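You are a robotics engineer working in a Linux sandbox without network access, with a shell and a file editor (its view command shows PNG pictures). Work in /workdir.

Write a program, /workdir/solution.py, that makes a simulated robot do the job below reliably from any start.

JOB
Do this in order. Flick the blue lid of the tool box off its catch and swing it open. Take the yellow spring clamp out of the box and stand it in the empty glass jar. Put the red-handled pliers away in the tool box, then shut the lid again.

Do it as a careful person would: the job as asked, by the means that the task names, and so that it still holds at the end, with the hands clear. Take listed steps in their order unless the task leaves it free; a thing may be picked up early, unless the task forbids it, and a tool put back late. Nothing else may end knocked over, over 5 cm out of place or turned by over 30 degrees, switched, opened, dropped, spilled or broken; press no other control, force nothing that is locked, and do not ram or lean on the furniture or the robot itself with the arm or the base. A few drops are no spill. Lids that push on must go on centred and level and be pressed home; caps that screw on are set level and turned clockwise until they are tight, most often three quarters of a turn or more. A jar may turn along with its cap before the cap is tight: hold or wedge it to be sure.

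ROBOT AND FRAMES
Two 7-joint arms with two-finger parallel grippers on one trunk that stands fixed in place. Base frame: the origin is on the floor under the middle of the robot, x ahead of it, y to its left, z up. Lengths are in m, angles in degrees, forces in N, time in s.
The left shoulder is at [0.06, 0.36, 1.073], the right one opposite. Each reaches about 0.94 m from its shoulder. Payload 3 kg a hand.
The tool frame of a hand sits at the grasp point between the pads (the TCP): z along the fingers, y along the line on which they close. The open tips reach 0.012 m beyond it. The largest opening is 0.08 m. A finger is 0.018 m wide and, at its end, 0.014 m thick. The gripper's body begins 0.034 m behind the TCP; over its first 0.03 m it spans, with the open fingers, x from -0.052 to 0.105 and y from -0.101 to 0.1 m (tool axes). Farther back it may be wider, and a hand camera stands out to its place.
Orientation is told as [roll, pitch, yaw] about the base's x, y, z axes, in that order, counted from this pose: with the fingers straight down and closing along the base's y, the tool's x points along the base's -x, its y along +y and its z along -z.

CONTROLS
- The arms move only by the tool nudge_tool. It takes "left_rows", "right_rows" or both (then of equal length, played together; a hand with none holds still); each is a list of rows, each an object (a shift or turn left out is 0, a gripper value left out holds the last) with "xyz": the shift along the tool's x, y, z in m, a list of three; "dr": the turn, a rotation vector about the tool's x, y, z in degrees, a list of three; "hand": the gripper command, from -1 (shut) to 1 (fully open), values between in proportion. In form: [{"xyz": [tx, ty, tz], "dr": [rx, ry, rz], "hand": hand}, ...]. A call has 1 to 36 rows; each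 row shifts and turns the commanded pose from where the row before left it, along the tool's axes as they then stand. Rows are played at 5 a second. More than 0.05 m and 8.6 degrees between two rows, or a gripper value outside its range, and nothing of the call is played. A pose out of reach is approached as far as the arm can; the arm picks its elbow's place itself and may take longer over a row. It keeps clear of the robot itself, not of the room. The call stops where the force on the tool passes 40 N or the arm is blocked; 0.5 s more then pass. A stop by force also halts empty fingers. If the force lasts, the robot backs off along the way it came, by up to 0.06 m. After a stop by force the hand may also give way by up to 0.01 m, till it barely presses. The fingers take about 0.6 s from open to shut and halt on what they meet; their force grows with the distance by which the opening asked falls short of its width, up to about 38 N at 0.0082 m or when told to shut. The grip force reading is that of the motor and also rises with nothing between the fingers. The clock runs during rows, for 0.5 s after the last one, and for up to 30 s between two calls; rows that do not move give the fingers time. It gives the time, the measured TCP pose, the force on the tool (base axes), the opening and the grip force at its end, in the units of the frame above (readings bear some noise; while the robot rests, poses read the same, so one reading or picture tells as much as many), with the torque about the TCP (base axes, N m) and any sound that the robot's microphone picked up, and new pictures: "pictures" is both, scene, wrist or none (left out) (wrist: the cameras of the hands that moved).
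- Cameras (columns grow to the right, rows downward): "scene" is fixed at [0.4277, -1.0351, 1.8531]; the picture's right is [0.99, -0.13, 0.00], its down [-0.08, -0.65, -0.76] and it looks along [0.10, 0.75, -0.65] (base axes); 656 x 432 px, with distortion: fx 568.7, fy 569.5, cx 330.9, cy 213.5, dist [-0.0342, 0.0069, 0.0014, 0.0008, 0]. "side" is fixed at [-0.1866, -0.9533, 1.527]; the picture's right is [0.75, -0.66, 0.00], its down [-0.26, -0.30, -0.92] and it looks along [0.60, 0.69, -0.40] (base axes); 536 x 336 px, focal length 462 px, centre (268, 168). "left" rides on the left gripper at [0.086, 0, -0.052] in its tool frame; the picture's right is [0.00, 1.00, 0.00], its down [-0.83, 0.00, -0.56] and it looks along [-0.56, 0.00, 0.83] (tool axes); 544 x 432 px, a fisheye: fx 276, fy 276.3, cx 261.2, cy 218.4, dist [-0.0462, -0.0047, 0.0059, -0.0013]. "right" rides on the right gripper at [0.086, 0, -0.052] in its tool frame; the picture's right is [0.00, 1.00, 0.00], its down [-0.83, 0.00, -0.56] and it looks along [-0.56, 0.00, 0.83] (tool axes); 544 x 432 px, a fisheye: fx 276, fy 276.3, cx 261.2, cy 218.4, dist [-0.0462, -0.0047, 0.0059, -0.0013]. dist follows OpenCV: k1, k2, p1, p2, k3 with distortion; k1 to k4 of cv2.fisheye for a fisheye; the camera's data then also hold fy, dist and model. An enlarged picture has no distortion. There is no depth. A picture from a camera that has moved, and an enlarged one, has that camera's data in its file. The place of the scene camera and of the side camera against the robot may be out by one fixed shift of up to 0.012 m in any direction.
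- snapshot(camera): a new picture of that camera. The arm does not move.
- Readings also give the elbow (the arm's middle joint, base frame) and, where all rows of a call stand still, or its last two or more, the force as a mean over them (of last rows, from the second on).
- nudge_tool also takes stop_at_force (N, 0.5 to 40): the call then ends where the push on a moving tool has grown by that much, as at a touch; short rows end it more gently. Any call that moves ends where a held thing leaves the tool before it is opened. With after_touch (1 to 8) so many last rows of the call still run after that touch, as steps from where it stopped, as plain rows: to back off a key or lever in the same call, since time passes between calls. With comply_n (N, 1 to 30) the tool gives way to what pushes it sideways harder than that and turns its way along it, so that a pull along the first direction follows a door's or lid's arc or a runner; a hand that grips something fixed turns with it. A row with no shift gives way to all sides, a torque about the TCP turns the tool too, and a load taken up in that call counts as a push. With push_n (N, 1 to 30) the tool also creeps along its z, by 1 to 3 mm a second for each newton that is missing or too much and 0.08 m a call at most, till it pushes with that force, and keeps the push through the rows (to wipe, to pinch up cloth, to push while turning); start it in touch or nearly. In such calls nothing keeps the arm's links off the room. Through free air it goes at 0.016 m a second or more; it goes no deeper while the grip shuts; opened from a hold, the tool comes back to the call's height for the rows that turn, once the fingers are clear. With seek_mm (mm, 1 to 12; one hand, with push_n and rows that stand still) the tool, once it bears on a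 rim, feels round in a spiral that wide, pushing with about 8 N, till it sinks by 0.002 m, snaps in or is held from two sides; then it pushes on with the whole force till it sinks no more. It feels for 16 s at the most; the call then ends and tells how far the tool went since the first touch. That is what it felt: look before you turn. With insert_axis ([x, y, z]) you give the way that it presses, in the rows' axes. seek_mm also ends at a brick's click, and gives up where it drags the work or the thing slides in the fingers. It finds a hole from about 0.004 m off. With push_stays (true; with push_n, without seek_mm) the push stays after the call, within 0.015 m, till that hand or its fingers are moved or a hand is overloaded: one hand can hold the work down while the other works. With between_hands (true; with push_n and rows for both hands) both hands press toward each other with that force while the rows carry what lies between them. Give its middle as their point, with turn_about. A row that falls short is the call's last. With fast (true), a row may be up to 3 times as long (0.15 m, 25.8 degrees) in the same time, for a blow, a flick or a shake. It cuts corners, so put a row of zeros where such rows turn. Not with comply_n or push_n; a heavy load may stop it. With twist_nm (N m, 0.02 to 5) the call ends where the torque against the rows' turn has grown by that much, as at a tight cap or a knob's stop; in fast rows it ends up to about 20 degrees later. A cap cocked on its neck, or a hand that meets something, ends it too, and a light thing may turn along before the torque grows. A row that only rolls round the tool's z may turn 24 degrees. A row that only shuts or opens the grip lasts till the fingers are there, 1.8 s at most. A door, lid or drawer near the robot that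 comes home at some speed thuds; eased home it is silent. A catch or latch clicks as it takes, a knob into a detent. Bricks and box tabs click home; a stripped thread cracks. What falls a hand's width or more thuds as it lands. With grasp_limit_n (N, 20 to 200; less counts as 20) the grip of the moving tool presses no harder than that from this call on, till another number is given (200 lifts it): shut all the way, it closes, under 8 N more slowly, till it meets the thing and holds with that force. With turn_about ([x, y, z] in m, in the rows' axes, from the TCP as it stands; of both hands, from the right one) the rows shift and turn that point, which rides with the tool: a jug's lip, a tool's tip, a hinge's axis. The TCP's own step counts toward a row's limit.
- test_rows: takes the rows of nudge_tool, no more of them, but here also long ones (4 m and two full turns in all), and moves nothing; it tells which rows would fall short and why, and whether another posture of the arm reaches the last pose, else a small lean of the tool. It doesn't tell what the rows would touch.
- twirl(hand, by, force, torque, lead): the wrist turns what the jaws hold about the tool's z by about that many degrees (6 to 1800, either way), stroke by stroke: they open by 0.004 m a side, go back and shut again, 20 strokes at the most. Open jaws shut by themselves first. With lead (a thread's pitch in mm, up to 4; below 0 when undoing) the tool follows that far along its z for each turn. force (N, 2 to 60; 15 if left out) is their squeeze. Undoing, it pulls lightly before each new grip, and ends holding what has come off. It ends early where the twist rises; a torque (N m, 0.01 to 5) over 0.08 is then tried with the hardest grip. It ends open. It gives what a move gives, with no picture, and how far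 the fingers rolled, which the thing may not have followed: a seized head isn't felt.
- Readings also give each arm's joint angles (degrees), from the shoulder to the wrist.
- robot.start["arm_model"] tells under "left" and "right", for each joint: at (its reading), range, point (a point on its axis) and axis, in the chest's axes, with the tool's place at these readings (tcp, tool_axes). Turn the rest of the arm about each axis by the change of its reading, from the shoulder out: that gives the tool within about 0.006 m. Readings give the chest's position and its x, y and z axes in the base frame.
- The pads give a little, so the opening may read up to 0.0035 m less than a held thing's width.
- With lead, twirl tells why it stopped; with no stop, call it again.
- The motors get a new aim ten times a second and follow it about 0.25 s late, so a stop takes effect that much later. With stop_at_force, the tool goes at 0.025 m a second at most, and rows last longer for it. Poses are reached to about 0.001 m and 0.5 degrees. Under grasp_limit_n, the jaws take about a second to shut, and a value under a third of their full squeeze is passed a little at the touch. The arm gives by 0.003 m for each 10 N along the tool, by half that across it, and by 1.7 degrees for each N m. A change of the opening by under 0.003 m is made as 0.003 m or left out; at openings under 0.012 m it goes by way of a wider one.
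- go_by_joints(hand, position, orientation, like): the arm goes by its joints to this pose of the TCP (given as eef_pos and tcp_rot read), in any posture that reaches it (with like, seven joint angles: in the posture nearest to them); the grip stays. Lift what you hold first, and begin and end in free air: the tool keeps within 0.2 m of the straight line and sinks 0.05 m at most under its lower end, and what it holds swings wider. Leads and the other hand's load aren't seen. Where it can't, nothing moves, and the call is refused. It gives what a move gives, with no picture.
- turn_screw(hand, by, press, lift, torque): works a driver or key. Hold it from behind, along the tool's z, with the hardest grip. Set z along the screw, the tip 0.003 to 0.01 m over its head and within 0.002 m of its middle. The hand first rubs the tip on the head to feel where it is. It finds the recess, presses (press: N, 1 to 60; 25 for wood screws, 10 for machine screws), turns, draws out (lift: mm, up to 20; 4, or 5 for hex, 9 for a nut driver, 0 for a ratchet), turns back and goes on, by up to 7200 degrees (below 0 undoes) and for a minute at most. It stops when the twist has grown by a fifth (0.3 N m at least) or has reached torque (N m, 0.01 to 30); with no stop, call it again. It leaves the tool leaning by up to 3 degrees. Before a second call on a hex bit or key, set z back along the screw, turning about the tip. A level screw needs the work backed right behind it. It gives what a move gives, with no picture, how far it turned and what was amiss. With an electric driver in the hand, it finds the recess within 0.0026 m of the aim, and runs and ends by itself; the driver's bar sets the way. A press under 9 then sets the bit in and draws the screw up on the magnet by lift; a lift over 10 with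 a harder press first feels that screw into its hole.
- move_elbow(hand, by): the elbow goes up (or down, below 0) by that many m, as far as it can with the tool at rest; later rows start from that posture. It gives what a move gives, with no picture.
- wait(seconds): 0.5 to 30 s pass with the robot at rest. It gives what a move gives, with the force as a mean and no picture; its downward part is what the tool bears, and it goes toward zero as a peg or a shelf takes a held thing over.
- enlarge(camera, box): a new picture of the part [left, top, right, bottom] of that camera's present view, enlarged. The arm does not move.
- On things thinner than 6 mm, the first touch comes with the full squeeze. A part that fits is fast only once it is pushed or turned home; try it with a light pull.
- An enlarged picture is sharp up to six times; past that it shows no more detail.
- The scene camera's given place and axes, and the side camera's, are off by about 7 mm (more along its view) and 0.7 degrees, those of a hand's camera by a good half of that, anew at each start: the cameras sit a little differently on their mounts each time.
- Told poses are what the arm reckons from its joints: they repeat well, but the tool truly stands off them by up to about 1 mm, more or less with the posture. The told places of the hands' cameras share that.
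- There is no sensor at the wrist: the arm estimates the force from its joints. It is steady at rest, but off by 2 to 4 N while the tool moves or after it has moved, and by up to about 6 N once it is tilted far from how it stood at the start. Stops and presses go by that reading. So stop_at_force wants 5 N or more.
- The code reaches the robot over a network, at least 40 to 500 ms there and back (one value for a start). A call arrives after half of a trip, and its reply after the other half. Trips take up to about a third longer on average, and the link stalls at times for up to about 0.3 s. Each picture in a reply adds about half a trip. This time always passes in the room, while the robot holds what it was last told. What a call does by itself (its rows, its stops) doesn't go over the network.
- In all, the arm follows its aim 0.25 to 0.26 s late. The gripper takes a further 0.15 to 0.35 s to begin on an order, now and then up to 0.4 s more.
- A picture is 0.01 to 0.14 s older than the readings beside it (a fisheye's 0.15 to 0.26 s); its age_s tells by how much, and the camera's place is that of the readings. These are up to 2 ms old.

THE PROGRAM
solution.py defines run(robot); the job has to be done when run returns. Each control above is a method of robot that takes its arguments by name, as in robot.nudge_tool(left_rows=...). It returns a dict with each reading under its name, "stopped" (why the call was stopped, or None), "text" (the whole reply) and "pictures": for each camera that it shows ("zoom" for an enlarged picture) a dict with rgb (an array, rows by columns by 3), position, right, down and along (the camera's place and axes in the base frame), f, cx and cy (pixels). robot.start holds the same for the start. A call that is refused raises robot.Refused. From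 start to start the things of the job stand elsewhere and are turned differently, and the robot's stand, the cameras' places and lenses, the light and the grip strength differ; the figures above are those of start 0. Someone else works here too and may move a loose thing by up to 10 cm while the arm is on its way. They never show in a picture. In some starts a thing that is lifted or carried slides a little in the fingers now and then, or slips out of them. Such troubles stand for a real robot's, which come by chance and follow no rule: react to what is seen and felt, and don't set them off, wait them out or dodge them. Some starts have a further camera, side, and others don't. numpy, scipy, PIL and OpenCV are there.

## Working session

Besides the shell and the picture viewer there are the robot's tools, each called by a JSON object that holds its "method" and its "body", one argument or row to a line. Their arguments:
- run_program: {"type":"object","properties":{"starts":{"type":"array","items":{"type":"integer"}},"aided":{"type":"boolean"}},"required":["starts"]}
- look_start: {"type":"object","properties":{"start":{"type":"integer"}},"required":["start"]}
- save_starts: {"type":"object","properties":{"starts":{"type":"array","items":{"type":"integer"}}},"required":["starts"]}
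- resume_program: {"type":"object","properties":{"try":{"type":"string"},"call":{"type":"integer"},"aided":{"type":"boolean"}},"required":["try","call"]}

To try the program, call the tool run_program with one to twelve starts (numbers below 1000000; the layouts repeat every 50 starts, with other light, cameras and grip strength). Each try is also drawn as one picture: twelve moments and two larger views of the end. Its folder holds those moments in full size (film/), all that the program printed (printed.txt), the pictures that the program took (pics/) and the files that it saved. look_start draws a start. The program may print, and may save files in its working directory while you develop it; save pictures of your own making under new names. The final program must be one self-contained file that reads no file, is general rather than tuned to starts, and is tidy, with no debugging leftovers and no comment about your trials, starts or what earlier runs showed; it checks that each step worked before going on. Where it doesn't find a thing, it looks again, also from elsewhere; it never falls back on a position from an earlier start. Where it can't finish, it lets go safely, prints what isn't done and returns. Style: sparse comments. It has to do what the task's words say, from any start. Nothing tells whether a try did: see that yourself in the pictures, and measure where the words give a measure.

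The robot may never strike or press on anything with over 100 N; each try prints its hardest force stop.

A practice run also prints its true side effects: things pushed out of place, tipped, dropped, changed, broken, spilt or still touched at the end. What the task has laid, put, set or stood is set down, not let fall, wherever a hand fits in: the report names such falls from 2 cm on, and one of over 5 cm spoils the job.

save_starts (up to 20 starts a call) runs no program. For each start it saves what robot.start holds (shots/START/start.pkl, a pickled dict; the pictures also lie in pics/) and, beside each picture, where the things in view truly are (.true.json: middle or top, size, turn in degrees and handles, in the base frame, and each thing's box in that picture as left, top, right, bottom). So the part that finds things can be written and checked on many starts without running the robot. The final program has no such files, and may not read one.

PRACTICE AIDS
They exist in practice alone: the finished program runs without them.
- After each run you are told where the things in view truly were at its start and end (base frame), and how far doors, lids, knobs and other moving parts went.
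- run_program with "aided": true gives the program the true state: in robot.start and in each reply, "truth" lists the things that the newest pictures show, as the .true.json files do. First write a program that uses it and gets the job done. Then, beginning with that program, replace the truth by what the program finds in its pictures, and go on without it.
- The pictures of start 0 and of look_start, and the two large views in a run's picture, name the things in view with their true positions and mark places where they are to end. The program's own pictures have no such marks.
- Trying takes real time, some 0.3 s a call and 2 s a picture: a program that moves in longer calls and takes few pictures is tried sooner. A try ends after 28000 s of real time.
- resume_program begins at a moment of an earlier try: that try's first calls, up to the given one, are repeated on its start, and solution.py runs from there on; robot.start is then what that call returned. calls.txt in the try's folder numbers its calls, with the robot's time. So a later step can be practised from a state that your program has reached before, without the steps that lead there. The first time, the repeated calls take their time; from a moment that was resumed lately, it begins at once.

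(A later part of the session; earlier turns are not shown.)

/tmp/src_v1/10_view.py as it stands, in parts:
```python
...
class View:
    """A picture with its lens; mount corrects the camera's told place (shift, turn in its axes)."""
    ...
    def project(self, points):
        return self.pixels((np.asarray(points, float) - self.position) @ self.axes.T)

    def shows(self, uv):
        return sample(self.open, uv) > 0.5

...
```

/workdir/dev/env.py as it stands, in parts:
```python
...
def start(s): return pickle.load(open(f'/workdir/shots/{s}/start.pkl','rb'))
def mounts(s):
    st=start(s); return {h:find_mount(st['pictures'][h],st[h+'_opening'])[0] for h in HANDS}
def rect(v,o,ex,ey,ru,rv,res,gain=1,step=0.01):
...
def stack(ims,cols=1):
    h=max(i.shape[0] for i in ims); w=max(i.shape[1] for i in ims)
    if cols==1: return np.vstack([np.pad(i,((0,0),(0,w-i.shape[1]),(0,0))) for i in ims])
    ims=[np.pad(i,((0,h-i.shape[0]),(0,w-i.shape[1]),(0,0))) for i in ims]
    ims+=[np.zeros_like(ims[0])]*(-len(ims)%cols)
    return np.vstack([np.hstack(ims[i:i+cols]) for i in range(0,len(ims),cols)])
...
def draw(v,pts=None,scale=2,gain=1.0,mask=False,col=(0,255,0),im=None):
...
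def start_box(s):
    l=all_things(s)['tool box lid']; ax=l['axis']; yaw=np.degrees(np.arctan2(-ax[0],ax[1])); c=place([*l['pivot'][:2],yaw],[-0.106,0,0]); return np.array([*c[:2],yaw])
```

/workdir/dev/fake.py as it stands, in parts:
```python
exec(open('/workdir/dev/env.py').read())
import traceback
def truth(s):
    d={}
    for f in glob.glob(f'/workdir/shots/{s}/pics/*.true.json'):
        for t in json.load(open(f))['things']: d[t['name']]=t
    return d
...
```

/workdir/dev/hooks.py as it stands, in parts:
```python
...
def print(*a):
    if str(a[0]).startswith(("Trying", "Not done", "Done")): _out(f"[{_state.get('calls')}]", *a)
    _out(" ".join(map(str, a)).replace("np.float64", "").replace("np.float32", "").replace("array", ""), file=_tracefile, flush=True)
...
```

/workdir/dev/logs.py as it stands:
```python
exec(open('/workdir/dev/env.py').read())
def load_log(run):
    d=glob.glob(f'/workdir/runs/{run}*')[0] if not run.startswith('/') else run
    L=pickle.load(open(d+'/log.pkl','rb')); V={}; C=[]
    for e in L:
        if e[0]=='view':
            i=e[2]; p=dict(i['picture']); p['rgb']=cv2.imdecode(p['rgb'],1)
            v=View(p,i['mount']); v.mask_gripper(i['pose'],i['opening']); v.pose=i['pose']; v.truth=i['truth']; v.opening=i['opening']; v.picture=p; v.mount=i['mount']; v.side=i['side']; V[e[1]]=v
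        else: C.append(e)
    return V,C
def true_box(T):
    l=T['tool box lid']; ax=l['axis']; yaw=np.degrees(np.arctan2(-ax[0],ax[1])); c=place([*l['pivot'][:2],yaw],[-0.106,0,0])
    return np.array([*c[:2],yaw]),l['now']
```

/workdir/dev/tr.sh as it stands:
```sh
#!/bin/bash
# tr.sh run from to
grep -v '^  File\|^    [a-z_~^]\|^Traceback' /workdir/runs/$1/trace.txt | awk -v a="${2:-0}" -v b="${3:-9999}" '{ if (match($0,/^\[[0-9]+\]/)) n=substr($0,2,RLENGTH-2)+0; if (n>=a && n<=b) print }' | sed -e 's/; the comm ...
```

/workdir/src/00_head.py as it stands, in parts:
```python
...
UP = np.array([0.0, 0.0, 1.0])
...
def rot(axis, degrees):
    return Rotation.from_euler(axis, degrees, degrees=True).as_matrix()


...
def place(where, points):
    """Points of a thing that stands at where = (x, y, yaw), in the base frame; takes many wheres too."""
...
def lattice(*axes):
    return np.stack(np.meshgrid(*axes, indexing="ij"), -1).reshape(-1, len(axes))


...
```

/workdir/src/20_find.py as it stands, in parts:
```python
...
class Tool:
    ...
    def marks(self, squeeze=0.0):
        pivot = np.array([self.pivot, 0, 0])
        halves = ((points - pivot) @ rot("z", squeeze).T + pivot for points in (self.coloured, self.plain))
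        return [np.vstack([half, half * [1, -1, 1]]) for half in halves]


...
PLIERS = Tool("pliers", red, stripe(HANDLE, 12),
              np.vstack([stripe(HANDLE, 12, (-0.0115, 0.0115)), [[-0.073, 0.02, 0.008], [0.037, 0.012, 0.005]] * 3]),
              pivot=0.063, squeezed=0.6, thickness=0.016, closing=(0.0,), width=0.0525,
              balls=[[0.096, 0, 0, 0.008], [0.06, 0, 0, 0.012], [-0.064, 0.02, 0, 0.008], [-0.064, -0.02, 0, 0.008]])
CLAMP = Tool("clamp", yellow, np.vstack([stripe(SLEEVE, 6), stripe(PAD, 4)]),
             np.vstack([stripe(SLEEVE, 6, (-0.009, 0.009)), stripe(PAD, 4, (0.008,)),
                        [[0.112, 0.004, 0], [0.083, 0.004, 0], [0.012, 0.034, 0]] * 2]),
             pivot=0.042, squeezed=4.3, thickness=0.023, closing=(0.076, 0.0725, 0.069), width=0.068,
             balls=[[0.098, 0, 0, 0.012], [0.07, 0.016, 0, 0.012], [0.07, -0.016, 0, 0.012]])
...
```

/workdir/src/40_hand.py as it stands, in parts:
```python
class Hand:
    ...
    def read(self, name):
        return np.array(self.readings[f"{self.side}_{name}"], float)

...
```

View /tmp/a.png

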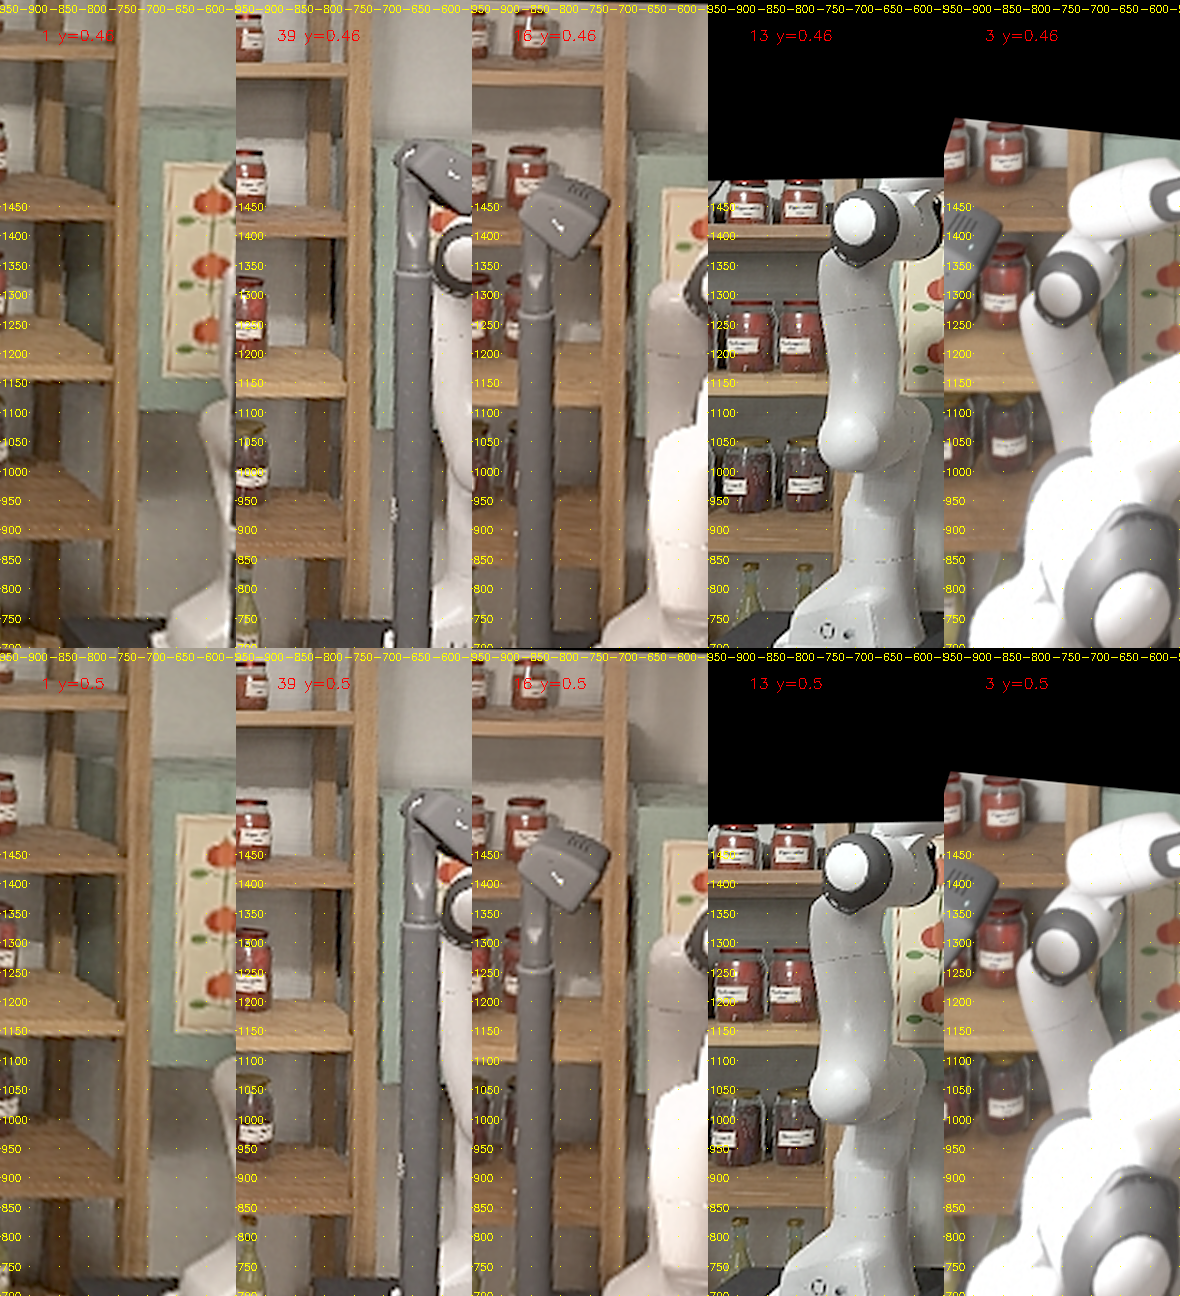

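```bash
cd /workdir && python - <<'E'
exec(open('dev/env.py').read())
ims=[]
cand=[]
for s in range(50):
    st=start(s); box=start_box(s)
    for cam in ('scene','side'):
        if cam not in st['pictures']: continue
        v=View(st['pictures'][cam])
        P=place(box,lattice(np.arange(-1.6,-0.6,0.1),np.arange(-1.2,0.6,0.1),[0]))
        ok=v.shows(v.project(P))&(((P-v.position)@v.axes[2])>0)
        cand.append((ok.mean(),s,cam))
cand.sort(reverse=True); print(cand[:8])
for _,s,cam in cand[:4]+[(0,45,'scene'),(0,43,'scene')]:
    st=start(s); box=start_box(s); v=View(st['pictures'][cam])
    R=rot('z',box[2])
    im=rect(v,place(box,[0,0,0]),R@[0,1,0],R@[1,0,0],(1.0,-1.6),(0.5,-2.0),0.005,step=0.2)
    cv2.putText(im,f'{s} {cam}',(40,40),0,0.5,(0,0,255)); ims.append(im)
cv2.imwrite('/tmp/a.png',stack(ims,3))
E
```

```text
[(np.float64(1.0), 48, 'scene'), (np.float64(1.0), 45, 'scene'), (np.float64(0.9777777777777777), 7, 'side'), (np.float64(0.9444444444444444), 7, 'scene'), (np.float64(0.9055555555555556), 10, 'scene'), (np.float64(0.7333333333333333), 46, 'scene'), (np.float64(0.6222222222222222), 41, 'scene'), (np.float64(0.5611111111111111), 26, 'scene')]
```

View /tmp/a.png

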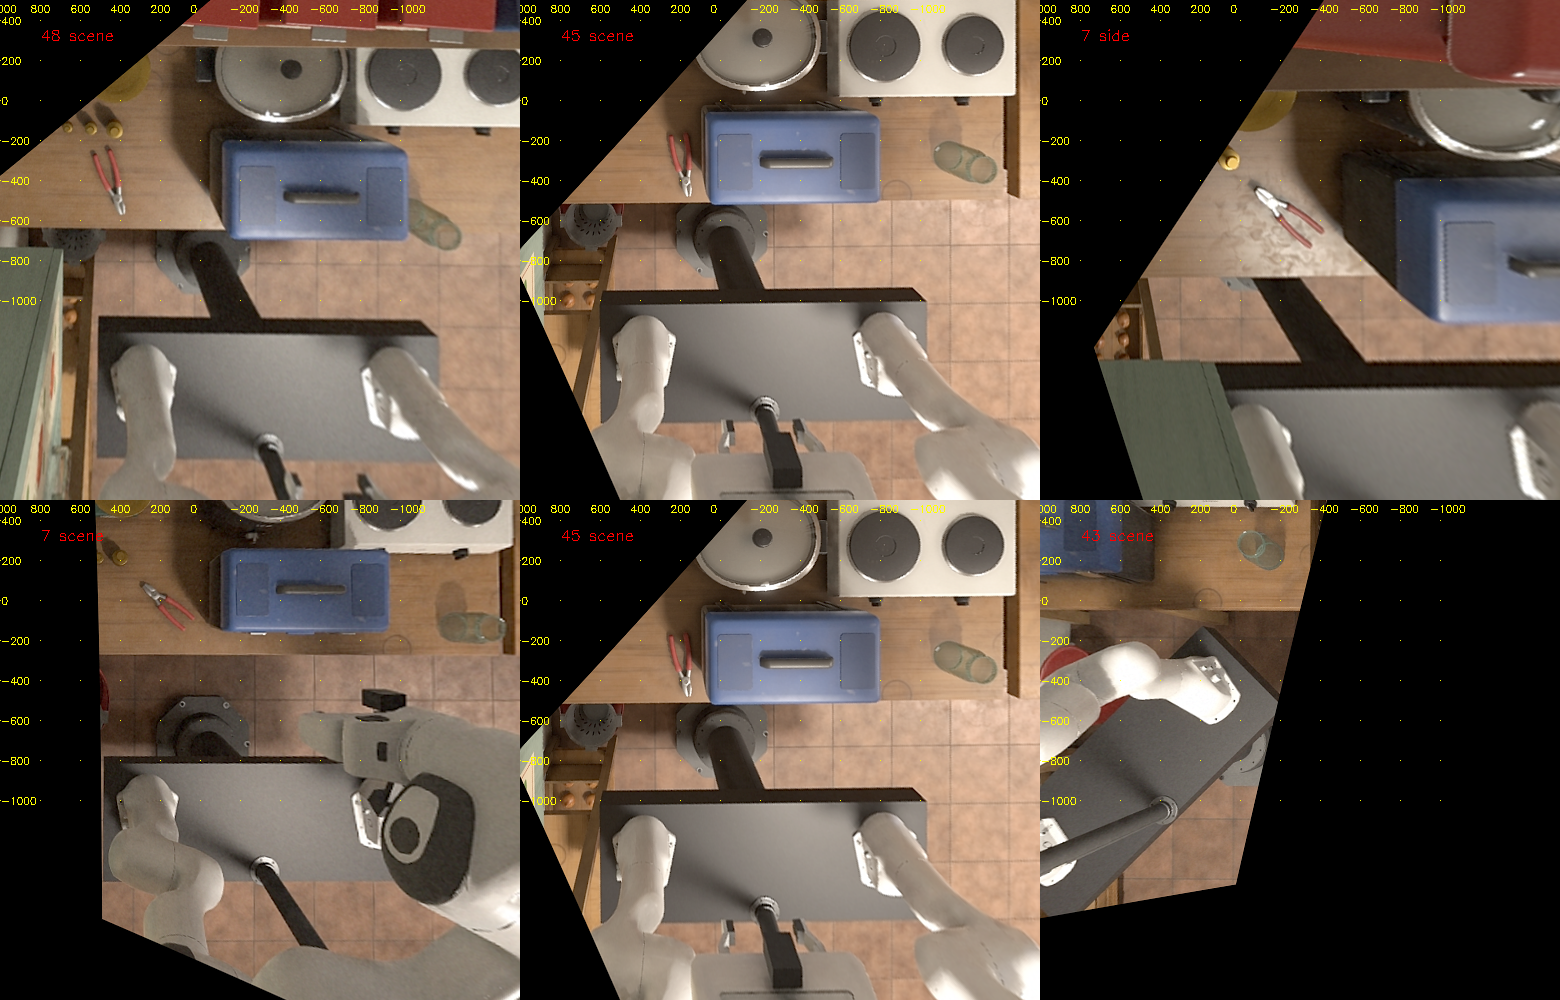

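```bash
cd /workdir && W=330 dev/tr.sh 028_start43 58 125 | grep -v "^ travel"
```

```text
[58] nudge right t=103.2 [0.1261, -0.8066, 0.9713] [-2.5, -69.6, -12.3] F [-3.6, 1.3, 0.0] op 0.08 0.5 q [-14, -64, -93, 153, 12, 26, -104]
[59] nudge right t=104.0 [0.1261, -0.8067, 0.9702] [-2.5, -69.6, -12.4] F [-3.4, 1.6, 1.0] op 0.08 0.1 q [-13, -64, -93, 153, 12, 26, -104]
[60] nudge right t=106.2 [0.1258, -0.8072, 0.9701] [-2.3, -69.5, -12.5] F [-4.0, 1.6, 1.9] op 0.0549 40.0 q [-13, -64, -93, 153, 12, 26, -104]
[61] nudge right t=107.6 [0.1258, -0.8066, 0.9537] [-2.4, -69.5, -12.5] F [-2.5, 1.6, 0.9] op 0.0549 39.6 q [-12, -65, -96, 153, 11, 25, -106]
[62] nudge right t=110.0 [0.1258, -0.8066, 0.9543] [-2.3, -69.5, -12.5] F [-2.7, 1.4, 0.5] op 0.08 0.0 q [-12, -65, -96, 153, 11, 25, -106]
[63] nudge right t=111.4 [0.0726, -0.7926, 0.9659] [-2.4, -69.5, -12.4] F [-2.0, 0.4, 1.0] op 0.08 0.0 q [-22, -63, -94, 152, 10, 35, -106]
[64] look right clamp: [0.124, -0.828, 0.908] yaw=-126.0 tilt=88 foot=[0.831, 0.986]; jar: [0.127, -0.807, 0.876] yaw=-150.0 tilt=0 foot=[0.82, 0.932]
 > standing_match 15 [] 0.53259057
[65] nudge right t=114.0 [0.0725, -0.7922, 1.086] [-2.2, -69.4, -12.6] F [-2.0, 1.7, 0.8] op 0.08 0.1 q [-30, -63, -75, 150, 13, 43, -93]
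== stow_pliers
== locate
[66] go_by right t=116.5 [0.2008, -0.6963, 1.1822] [4.1, -57.4, -0.3] F [-2.4, 0.8, 1.7] op 0.08 0.0 q [-32, -60, -47, 151, 17, 58, -77]
[67] go_by right t=118.1 [0.2943, -0.5535, 1.193] [12.8, -36.2, 7.2] F [-2.2, 1.5, 0.7] op 0.08 0.1 q [-32, -57, -21, 152, 20, 73, -61]
[68] go_by right t=119.7 [0.3872, -0.4204, 1.2639] [2.6, -17.2, 25.6] F [-0.9, 1.1, -0.4] op 0.08 0.0 q [-31, -48, 8, 134, 21, 84, -52]
[69] go_by right t=122.0 [0.4197, -0.2011, 1.2703] [0.0, 0.2, 44.9] F [-1.9, 0.2, 1.6] op 0.08 0.0 q [-26, -37, 34, 117, 19, 95, -41]
[70] nudge left t=126.9 [0.6832, -0.1049, 1.1185] [0.1, -19.8, -44.8] F [1.6, -0.5, -1.1] op 0.08 0.1 q [53, 33, -24, 73, 19, 57, -17]
[71] look left 
 > find_lying 16 ['pliers'] (([ 0.8805, -0.0524, 184.75 ]), (0.92949045))
== hover
[72] nudge left t=132.0 [0.3346, 0.3498, 1.2554] [-0.2, -2.2, -4.5] F [-0.8, -0.2, -1.1] op 0.08 0.0 q [40, -57, -20, 134, -18, 98, 21] stops so far: 1, the hardest at 40 N stopped in row 17 (left hand): the force on the tool passed its limit at 40 N
Trying to put the pliers in the box: the left arm stopped in row 17 (left hand): the force on the tool passed its limit at 40 N.
== stow_pliers
== locate
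[73] nudge left t=136.4 [0.6826, -0.1062, 1.1196] [-0.1, -19.8, -45.1] F [0.8, -0.4, 0.0] op 0.08 0.1 q [54, 33, -25, 73, 20, 58, -18] stops so far: 1, the hardest at 40 N
[74] look left 
 > find_lying 17 ['pliers'] (([ 0.8809, -0.052 , 184.375 ]), (0.92959535))
== hover
[75] nudge left t=141.5 [0.3004, 0.3999, 1.2694] [0.5, -0.2, -0.4] F [0.1, -4.3, -2.3] op 0.08 0.0 q [37, -62, -21, 132, -20, 107, 21] stops so far: 1, the hardest at 40 N
[76] nudge right t=146.7 [0.7978, -0.0606, 0.949] [0.4, 35.9, -175.4] F [-2.4, 1.3, 0.6] op 0.08 0.1 q [-10, 49, 42, 86, -74, 35, -117] stops so far: 1, the hardest at 40 N
[77] nudge right t=148.3 [0.7993, -0.0572, 0.9509] [0.3, 35.9, -175.6] F [-1.9, -0.1, 1.1] op 0.08 0.0 q [-9, 50, 42, 85, -74, 36, -117] stops so far: 1, the hardest at 40 N
[78] look right 
 > find_lying 18 ['pliers'] (([ 0.8859, -0.0512, 184.75 ]), (0.9888274))
[79] nudge right t=150.0 [0.8862, -0.0508, 0.8875] [-0.4, 35.9, -175.8] F [-1.7, 0.9, 1.4] op 0.08 0.1 q [2, 72, 40, 51, -69, 39, -133] stops so far: 1, the hardest at 40 N
[80] look right 
 > find_lying 19 ['pliers'] (([ 0.8862, -0.0512, 184.375 ]), (0.99113154))
[81] nudge right t=151.4 [0.8871, -0.0508, 0.8652] [-0.4, 36.1, -175.8] F [-1.2, 0.6, 1.6] op 0.08 0.1 q [3, 75, 39, 49, -69, 37, -132] stops so far: 1, the hardest at 40 N
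[82] nudge right t=153.2 [0.8873, -0.05, 0.837] [-0.4, 36.1, -175.8] F [-2.7, 1.2, 1.2] op 0.08 0.0 q [4, 78, 38, 46, -69, 36, -133] stops so far: 1, the hardest at 40 N
[83] nudge right t=155.1 [0.8872, -0.0508, 0.8376] [-0.4, 36.2, -175.9] F [-2.8, 2.0, 0.8] op 0.0521 40.0 q [4, 78, 38, 46, -69, 36, -133] stops so far: 1, the hardest at 40 N
[84] nudge right t=157.9 [0.8051, -0.057, 0.9503] [0.0, 35.8, -175.7] F [0.3, 1.8, -1.3] op 0.0521 40.0 q [-9, 51, 42, 83, -73, 36, -118] stops so far: 1, the hardest at 40 N
[85] look right pliers: [0.787, -0.052, 0.941] yaw=-175.0 tilt=1 foot=[0.931, 0.951]
 > find_held 20 ['pliers'] (([-0.0055, 0. , 0.0059]), ([ 144.75 , 0.375, -180. ]), (0.972770802169376))
== aim_at_box
[86] go_by right t=160.2 [0.7402, -0.2048, 1.0468] [-10.0, 21.2, 130.8] F [-1.0, 0.1, -2.7] op 0.0521 39.7 q [-25, 26, 47, 100, -45, 50, -90] stops so far: 1, the hardest at 40 N
[87] go_by right t=161.7 [0.6031, -0.3075, 1.0677] [-2.0, 14.5, 81.2] F [0.7, 0.8, -1.3] op 0.0521 39.8 q [-35, 2, 45, 117, -18, 65, -63] stops so far: 1, the hardest at 40 N
[88] go_by right t=163.3 [0.5381, -0.3689, 1.0953] [-4.7, 5.5, 18.6] F [-0.7, 0.8, -2.0] op 0.0521 39.6 q [-64, -23, 59, 126, 14, 69, -32] stops so far: 1, the hardest at 40 N
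[89] go_by right t=164.9 [0.5051, -0.4315, 1.0598] [0.2, 0.2, -44.4] F [-0.3, 0.2, -1.7] op 0.0521 39.4 q [-83, -42, 65, 135, 40, 72, 4] stops so far: 1, the hardest at 40 N
[90] look right pliers: [0.514, -0.451, 1.063] yaw=-44.0 tilt=36 foot=[1.005, 1.12]
 > fit_box 21 [] (([ 0.5074, -0.4361, -44.4586]), (105.04967835820294), (0.7763157894736842))
== lay_on_counter
[91] nudge right t=169.3 [0.205, -0.6444, 0.976] [-0.1, 35.1, -15.2] F [0.6, 0.3, -2.1] op 0.0521 40.1 q [-104, -24, 52, 150, -5, 72, -41] stops so far: 1, the hardest at 40 N
== lay_down
[92] nudge right t=175.9 [0.2047, -0.6438, 0.8375] [0.2, 35.1, -15.1] F [-0.1, -0.1, -2.3] op 0.0521 39.5 q [-114, 12, 59, 150, -37, 59, -9] stops so far: 1, the hardest at 40 N stopped in row 29 (right hand): the force on the tool changed by as much as was asked; the commanded pose now lies on the row's line, as far along as th
[93] nudge right t=177.7 [0.2046, -0.6438, 0.8375] [0.2, 35.1, -15.1] F [-0.3, -0.2, -0.5] op 0.0682 0.1 q [-114, 12, 58, 150, -37, 59, -9] stops so far: 1, the hardest at 40 N
[94] nudge right t=180.3 [0.205, -0.6436, 0.9758] [-0.2, 35.1, -15.2] F [-0.3, -1.9, -0.5] op 0.0682 0.1 q [-106, -25, 54, 150, -4, 72, -42] stops so far: 1, the hardest at 40 N
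== locate
[95] nudge right t=185.7 [0.683, -0.1025, 1.1173] [-0.2, 0.1, -44.6] F [-0.6, 0.3, 0.5] op 0.0682 0.0 q [-106, -52, 97, 79, 51, 92, 41] stops so far: 1, the hardest at 40 N
[96] nudge right t=186.5 [0.6844, -0.1047, 1.1207] [-0.2, 0.1, -44.5] F [-1.1, 1.3, 0.0] op 0.0682 0.1 q [-107, -52, 97, 78, 51, 92, 41] stops so far: 1, the hardest at 40 N
[97] look right pliers: [0.22, -0.656, 0.828] yaw=-15.0 tilt=1 foot=[0.818, 0.837]
 > find_lying 22 ['pliers'] (None, 0.0)
[98] nudge right t=189.8 [0.5039, -0.4329, 1.0605] [0.0, 0.1, -44.5] F [-1.0, -0.7, 1.3] op 0.0682 0.1 q [-86, -47, 66, 134, 44, 74, 1] stops so far: 1, the hardest at 40 N
[99] look right 
 > fit_box 23 [] (([ 0.5087, -0.4356, -44.6107]), (105.03829700573988), (0.8026315789473685))
 > find_lying 23 ['pliers'] (None, 0.0)
 > find_lying 23 ['pliers'] (([ 0.2056, -0.644 , 341.75 ]), (0.5772425))
== hover
[100] nudge right t=196.3 [0.206, -0.644, 0.9739] [-0.3, 0.2, 161.8] F [-0.9, -0.5, 0.6] op 0.0682 0.0 q [-124, -66, 63, 161, 58, 76, 91] stops so far: 1, the hardest at 40 N
[101] nudge right t=197.7 [0.2062, -0.6441, 0.9738] [-0.2, 0.2, 161.9] F [-0.9, -0.6, 0.4] op 0.08 0.0 q [-124, -66, 63, 161, 58, 76, 91] stops so far: 1, the hardest at 40 N
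[102] look right 
 > find_lying 24 ['pliers'] (([ 0.2063, -0.6447, 345.5 ]), (0.96317184))
[103] nudge right t=199.4 [0.2069, -0.6449, 0.8842] [-0.2, 0.2, 165.5] F [0.5, 0.4, 1.2] op 0.08 0.1 q [-129, -58, 81, 164, 72, 62, 84] stops so far: 1, the hardest at 40 N
[104] look right pliers: [0.194, -0.685, 0.828] yaw=-16.0 tilt=1 foot=[0.818, 0.837]
 > find_lying 25 ['pliers'] (([ 0.2048, -0.6447, 343.625 ]), (0.8772417))
[105] nudge right t=200.8 [0.2055, -0.6445, 0.8623] [-0.3, 0.2, 163.6] F [-1.8, -0.3, -0.5] op 0.08 0.0 q [-132, -56, 87, 164, 77, 59, 84] stops so far: 1, the hardest at 40 N
[106] nudge right t=202.5 [0.2056, -0.6458, 0.8476] [0.3, 0.2, 163.6] F [-2.6, 0.3, 2.8] op 0.08 0.0 q [-134, -56, 91, 163, 80, 57, 82] stops so far: 1, the hardest at 40 N stopped in row 6 (right hand): the force on the tool changed by as much as was asked; the commanded pose now lies on the row's line, as far along as the tool
[107] nudge right t=204.9 [0.205, -0.6447, 0.974] [-0.3, -0.1, 163.6] F [-1.3, -0.4, 1.7] op 0.08 0.1 q [-124, -65, 63, 161, 57, 75, 90] stops so far: 1, the hardest at 40 N
Trying to put the pliers in the box: the fingers landed on the pliers.
== stow_pliers
== locate
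[108] nudge right t=210.6 [0.6838, -0.105, 1.1221] [0.1, 0.2, -44.7] F [-2.0, 0.5, 0.5] op 0.08 0.1 q [-106, -55, 93, 78, 55, 95, 40] stops so far: 1, the hardest at 40 N
[109] look right pliers: [0.165, -0.712, 0.828] yaw=-26.0 tilt=1 foot=[0.818, 0.837]
 > find_lying 26 ['pliers'] (None, 0.0)
[110] nudge right t=213.9 [0.5048, -0.4329, 1.06] [0.6, 0.3, -44.8] F [-2.4, -1.7, 2.5] op 0.08 0.0 q [-89, -51, 67, 134, 48, 78, -2] stops so far: 1, the hardest at 40 N
[111] look right 
 > fit_box 27 [] (([ 0.5083, -0.4359, -44.6077]), (105.03386920765472), (0.76))
 > find_lying 27 ['pliers'] (None, 0.0)
 > find_lying 27 ['pliers'] (([ 0.1772, -0.6241, 123.875 ]), (0.2973875))
[112] nudge right t=218.5 [0.7827, -0.006, 1.1221] [0.5, -40.0, 44.9] F [-1.3, 0.9, 0.1] op 0.08 0.1 q [-111, -49, 113, 80, 78, 54, -57] stops so far: 1, the hardest at 40 N
[113] look right 
 > find_lying 28 ['pliers'] (([ 0.2352, -0.8129, 96. ]), (0.092461795))
[114] nudge right t=222.7 [0.6561, -0.2193, 1.121] [0.1, 0.2, -45.0] F [1.0, -0.1, 0.0] op 0.08 0.1 q [-101, -50, 86, 95, 50, 90, 28] stops so far: 1, the hardest at 40 N
[115] look right 
 > find_lying 29 ['pliers'] (([ 0.6179, -0.0386, 218.25 ]), (0.42411122))
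[116] nudge right t=228.1 [0.2202, -0.6582, 1.1206] [0.0, 0.3, -44.7] F [-1.1, 0.0, 0.5] op 0.08 0.0 q [-95, -45, 27, 147, 20, 76, -36] stops so far: 1, the hardest at 40 N
[117] look right 
 > find_lying 30 ['pliers'] (([ 0.1774, -0.625 , 128.375 ]), (0.4867049))
Trying to put the pliers in the box: the pliers cannot be found.
== stow_pliers
== locate
[118] nudge right t=234.2 [0.6846, -0.1049, 1.1221] [0.0, 0.2, -44.8] F [-0.3, -1.9, 0.4] op 0.08 0.0 q [-107, -57, 91, 77, 58, 96, 39] stops so far: 1, the hardest at 40 N
[119] look right 
 > find_lying 31 ['pliers'] (None, 0.0)
[120] nudge right t=238.3 [0.5046, -0.4313, 1.061] [0.0, 0.2, -44.7] F [0.0, 1.1, 1.4] op 0.08 0.1 q [-90, -54, 67, 134, 50, 80, -3] stops so far: 1, the hardest at 40 N
[121] look right 
 > fit_box 32 [] (([ 0.5087, -0.4348, -44.5492]), (105.0135552649803), (0.7567567567567568))
 > find_lying 32 ['pliers'] (None, 0.0)
 > find_lying 32 ['pliers'] (([ 0.1812, -0.6205, 128.75 ]), (0.2804612))
[122] nudge right t=242.8 [0.7834, -0.005, 1.1222] [0.2, -40.2, 44.7] F [-2.6, 0.6, 2.0] op 0.08 0.1 q [-110, -52, 109, 79, 82, 56, -57] stops so far: 1, the hardest at 40 N
[123] look right 
 > find_lying 33 ['pliers'] (([ 0.2018, -0.8862, 277.375 ]), (0.1540551))
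[124] nudge right t=247.2 [0.6567, -0.2186, 1.1218] [0.0, 0.2, -44.9] F [-0.6, -0.6, -0.6] op 0.08 0.0 q [-102, -53, 85, 95, 53, 92, 27] stops so far: 1, the hardest at 40 N
[125] look right 
 > find_lying 34 ['pliers'] (([ 0.6196, -0.0368, 218.25 ]), (0.4218233))
```

View /workdir/runs/028_start43/film.png

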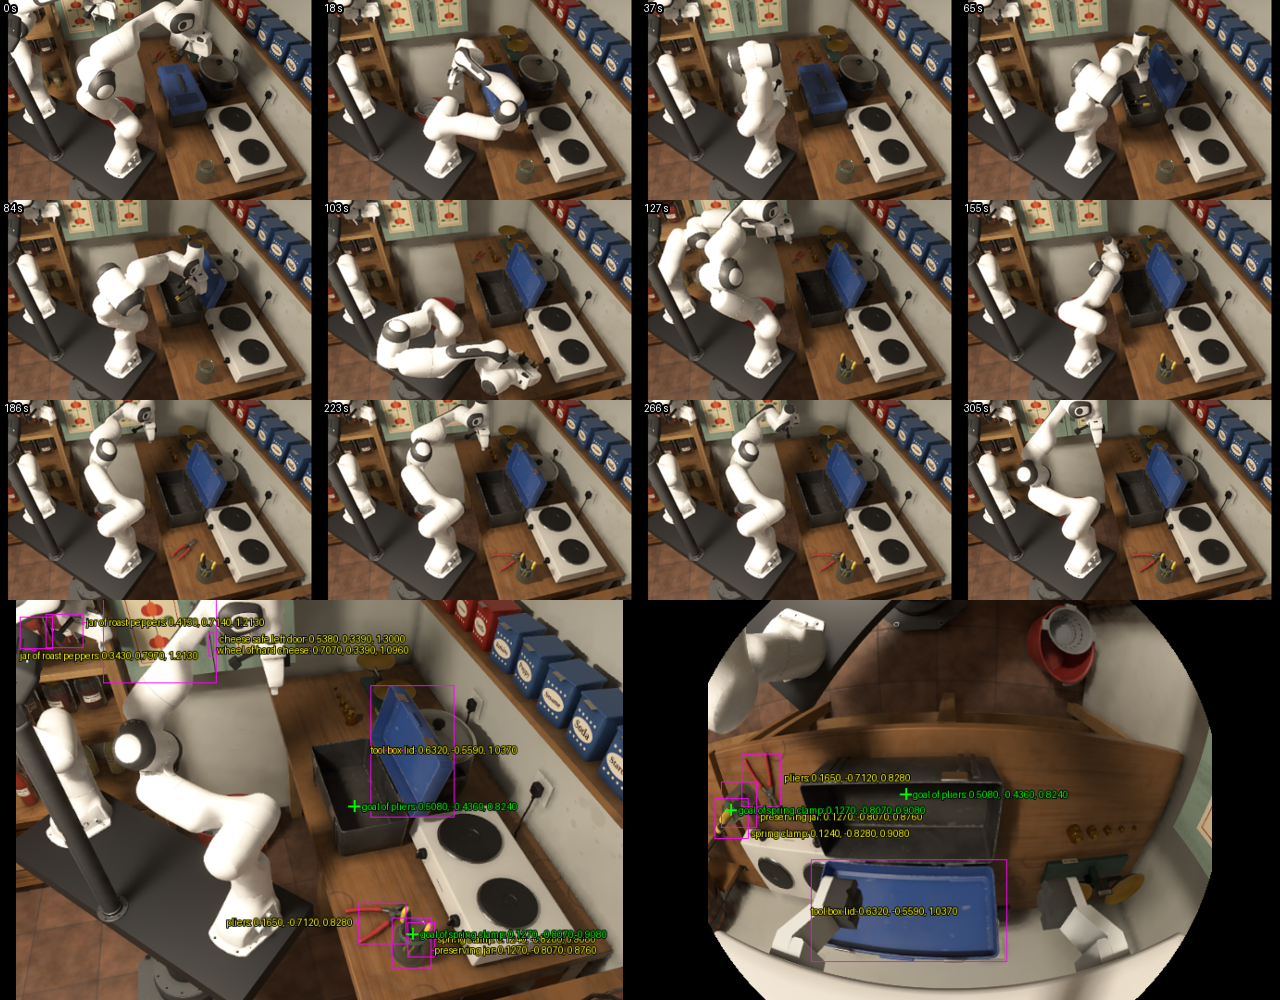

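```bash
cd /workdir && python - <<'E'
exec(open('dev/logs.py').read())
V,C=load_log('028_start43')
ims=[]
for t in (24,25,30):
    v=V[t]; c=[e for e in C if e[1]==t and e[0]=='find_lying'][-1]
    w=c[3][0]; print(t,c[3],v.truth.get('pliers'),v.picture.get('age_s'))
    ims.append(draw(v,place(w,PLIERS.marks()[0]+0.83*UP),scale=1))
V,C=load_log('028_start22')
for e in C:
    if e[0]=='find_lying': print(e[1],e[2][:2],e[3],V[e[1]].truth.get('spring clamp'))
tags=[e[1] for e in C if e[0]=='find_lying'][:3]
for t in tags:
    v=V[t]; c=[e for e in C if e[1]==t and e[0]=='find_lying'][-1]
    w=c[3][0]; ims.append(draw(v,place(w,CLAMP.marks()[0]+0.838*UP),scale=1))
cv2.imwrite('/tmp/a.png',stack(ims,3))
E
```

```text
24 (array([  0.2063,  -0.6447, 345.5   ]), np.float32(0.96317184)) {'name': 'pliers', 'centre': [0.22, -0.656, 0.828], 'size': [0.173, 0.04, 0.016], 'yaw': -15.0, 'tilt': 1, 'foot_top_z': [0.818, 0.837], 'handles': [[0.183, -0.638, 0.827]]} 0.209
25 (array([  0.2048,  -0.6447, 343.625 ]), np.float32(0.8772417)) {'name': 'pliers', 'centre': [0.194, -0.685, 0.828], 'size': [0.173, 0.04, 0.016], 'yaw': -16.0, 'tilt': 1, 'foot_top_z': [0.818, 0.837], 'handles': [[0.157, -0.666, 0.827]]} 0.215
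30 (array([  0.1774,  -0.625 , 128.375 ]), np.float32(0.4867049)) {'name': 'pliers', 'centre': [0.165, -0.712, 0.828], 'size': [0.173, 0.04, 0.016], 'yaw': -26.0, 'tilt': 1, 'foot_top_z': [0.818, 0.837], 'handles': [[0.132, -0.688, 0.827]]} 0.195
7 ['clamp', 0.824] (array([  0.7647,  -0.0113, 202.25  ]), np.float32(0.5686091)) {'name': 'spring clamp', 'centre': [0.739, -0.043, 0.835], 'size': [0.152, 0.043, 0.023], 'yaw': -157.0, 'tilt': 0, 'foot_top_z': [0.823, 0.848], 'handles': [[0.765, -0.008, 0.835]]}
8 ['clamp', 0.824] (array([  0.7612,  -0.0104, 202.625 ]), np.float32(0.6606674)) {'name': 'spring clamp', 'centre': [0.739, -0.043, 0.835], 'size': [0.152, 0.043, 0.023], 'yaw': -157.0, 'tilt': 0, 'foot_top_z': [0.823, 0.848], 'handles': [[0.765, -0.008, 0.835]]}
9 ['clamp', 0.824] (array([  0.7633,  -0.0093, 203.375 ]), np.float32(0.4917018)) {'name': 'spring clamp', 'centre': [0.739, -0.043, 0.835], 'size': [0.152, 0.043, 0.023], 'yaw': -157.0, 'tilt': 0, 'foot_top_z': [0.823, 0.848], 'handles': [[0.765, -0.008, 0.835]]}
10 ['clamp', 0.824] (array([  0.7632,  -0.0112, 202.625 ]), np.float32(0.5945865)) {'name': 'spring clamp', 'centre': [0.739, -0.043, 0.835], 'size': [0.152, 0.043, 0.023], 'yaw': -157.0, 'tilt': 0, 'foot_top_z': [0.823, 0.848], 'handles': [[0.765, -0.008, 0.835]]}
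11 ['clamp', 0.824] (array([  0.7619,  -0.0091, 202.625 ]), np.float32(0.6545523)) {'name': 'spring clamp', 'centre': [0.739, -0.043, 0.835], 'size': [0.152, 0.043, 0.023], 'yaw': -157.0, 'tilt': 0, 'foot_top_z': [0.823, 0.848], 'handles': [[0.765, -0.008, 0.835]]}
12 ['clamp', 0.824] (array([  0.7604,  -0.0106, 202.25  ]), np.float32(0.44887215)) {'name': 'spring clamp', 'centre': [0.739, -0.043, 0.835], 'size': [0.152, 0.043, 0.023], 'yaw': -157.0, 'tilt': 0, 'foot_top_z': [0.823, 0.848], 'handles': [[0.765, -0.008, 0.835]]}
13 ['clamp', 0.824] (array([  0.7654,  -0.01  , 202.25  ]), np.float32(0.604771)) {'name': 'spring clamp', 'centre': [0.739, -0.043, 0.835], 'size': [0.152, 0.043, 0.023], 'yaw': -157.0, 'tilt': 0, 'foot_top_z': [0.823, 0.848], 'handles': [[0.765, -0.008, 0.835]]}
14 ['clamp', 0.824] (array([  0.7611,  -0.0097, 202.625 ]), np.float32(0.6625389)) {'name': 'spring clamp', 'centre': [0.739, -0.043, 0.835], 'size': [0.152, 0.043, 0.023], 'yaw': -157.0, 'tilt': 0, 'foot_top_z': [0.823, 0.848], 'handles': [[0.765, -0.008, 0.835]]}
15 ['clamp', 0.824] (array([  0.7639,  -0.0094, 203.375 ]), np.float32(0.46536934)) {'name': 'spring clamp', 'centre': [0.739, -0.043, 0.835], 'size': [0.152, 0.043, 0.023], 'yaw': -157.0, 'tilt': 0, 'foot_top_z': [0.823, 0.848], 'handles': [[0.765, -0.008, 0.835]]}
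16 ['clamp', 0.824] (array([  0.7636,  -0.0112, 202.625 ]), np.float32(0.6164886)) {'name': 'spring clamp', 'centre': [0.739, -0.043, 0.835], 'size': [0.152, 0.043, 0.023], 'yaw': -157.0, 'tilt': 0, 'foot_top_z': [0.823, 0.848], 'handles': [[0.765, -0.008, 0.835]]}
17 ['clamp', 0.824] (array([  0.7614,  -0.011 , 202.625 ]), np.float32(0.662242)) {'name': 'spring clamp', 'centre': [0.739, -0.043, 0.835], 'size': [0.152, 0.043, 0.023], 'yaw': -157.0, 'tilt': 0, 'foot_top_z': [0.823, 0.848], 'handles': [[0.765, -0.008, 0.835]]}
18 ['clamp', 0.824] (array([  0.7591,  -0.0108, 202.25  ]), np.float32(0.46415368)) {'name': 'spring clamp', 'centre': [0.739, -0.043, 0.835], 'size': [0.152, 0.043, 0.023], 'yaw': -157.0, 'tilt': 0, 'foot_top_z': [0.823, 0.848], 'handles': [[0.765, -0.008, 0.835]]}
19 ['clamp', 0.824] (array([  0.7635,  -0.0112, 203.    ]), np.float32(0.5839135)) {'name': 'spring clamp', 'centre': [0.739, -0.043, 0.835], 'size': [0.152, 0.043, 0.023], 'yaw': -157.0, 'tilt': 0, 'foot_top_z': [0.823, 0.848], 'handles': [[0.765, -0.008, 0.835]]}
20 ['clamp', 0.824] (array([  0.7603,  -0.0116, 202.625 ]), np.float32(0.66578865)) {'name': 'spring clamp', 'centre': [0.739, -0.043, 0.835], 'size': [0.152, 0.043, 0.023], 'yaw': -157.0, 'tilt': 0, 'foot_top_z': [0.823, 0.848], 'handles': [[0.765, -0.008, 0.835]]}
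21 ['clamp', 0.824] (array([  0.7627,  -0.0103, 203.75  ]), np.float32(0.48351234)) {'name': 'spring clamp', 'centre': [0.739, -0.043, 0.835], 'size': [0.152, 0.043, 0.023], 'yaw': -157.0, 'tilt': 0, 'foot_top_z': [0.823, 0.848], 'handles': [[0.765, -0.008, 0.835]]}
22 ['clamp', 0.824] (array([  0.7639,  -0.0106, 202.625 ]), np.float32(0.56920207)) {'name': 'spring clamp', 'centre': [0.739, -0.043, 0.835], 'size': [0.152, 0.043, 0.023], 'yaw': -157.0, 'tilt': 0, 'foot_top_z': [0.823, 0.848], 'handles': [[0.765, -0.008, 0.835]]}
23 ['clamp', 0.824] (array([  0.7604,  -0.0099, 202.625 ]), np.float32(0.6474697)) {'name': 'spring clamp', 'centre': [0.739, -0.043, 0.835], 'size': [0.152, 0.043, 0.023], 'yaw': -157.0, 'tilt': 0, 'foot_top_z': [0.823, 0.848], 'handles': [[0.765, -0.008, 0.835]]}
24 ['clamp', 0.824] (array([  0.7631,  -0.0095, 202.625 ]), np.float32(0.5156219)) {'name': 'spring clamp', 'centre': [0.739, -0.043, 0.835], 'size': [0.152, 0.043, 0.023], 'yaw': -157.0, 'tilt': 0, 'foot_top_z': [0.823, 0.848], 'handles': [[0.765, -0.008, 0.835]]}
```

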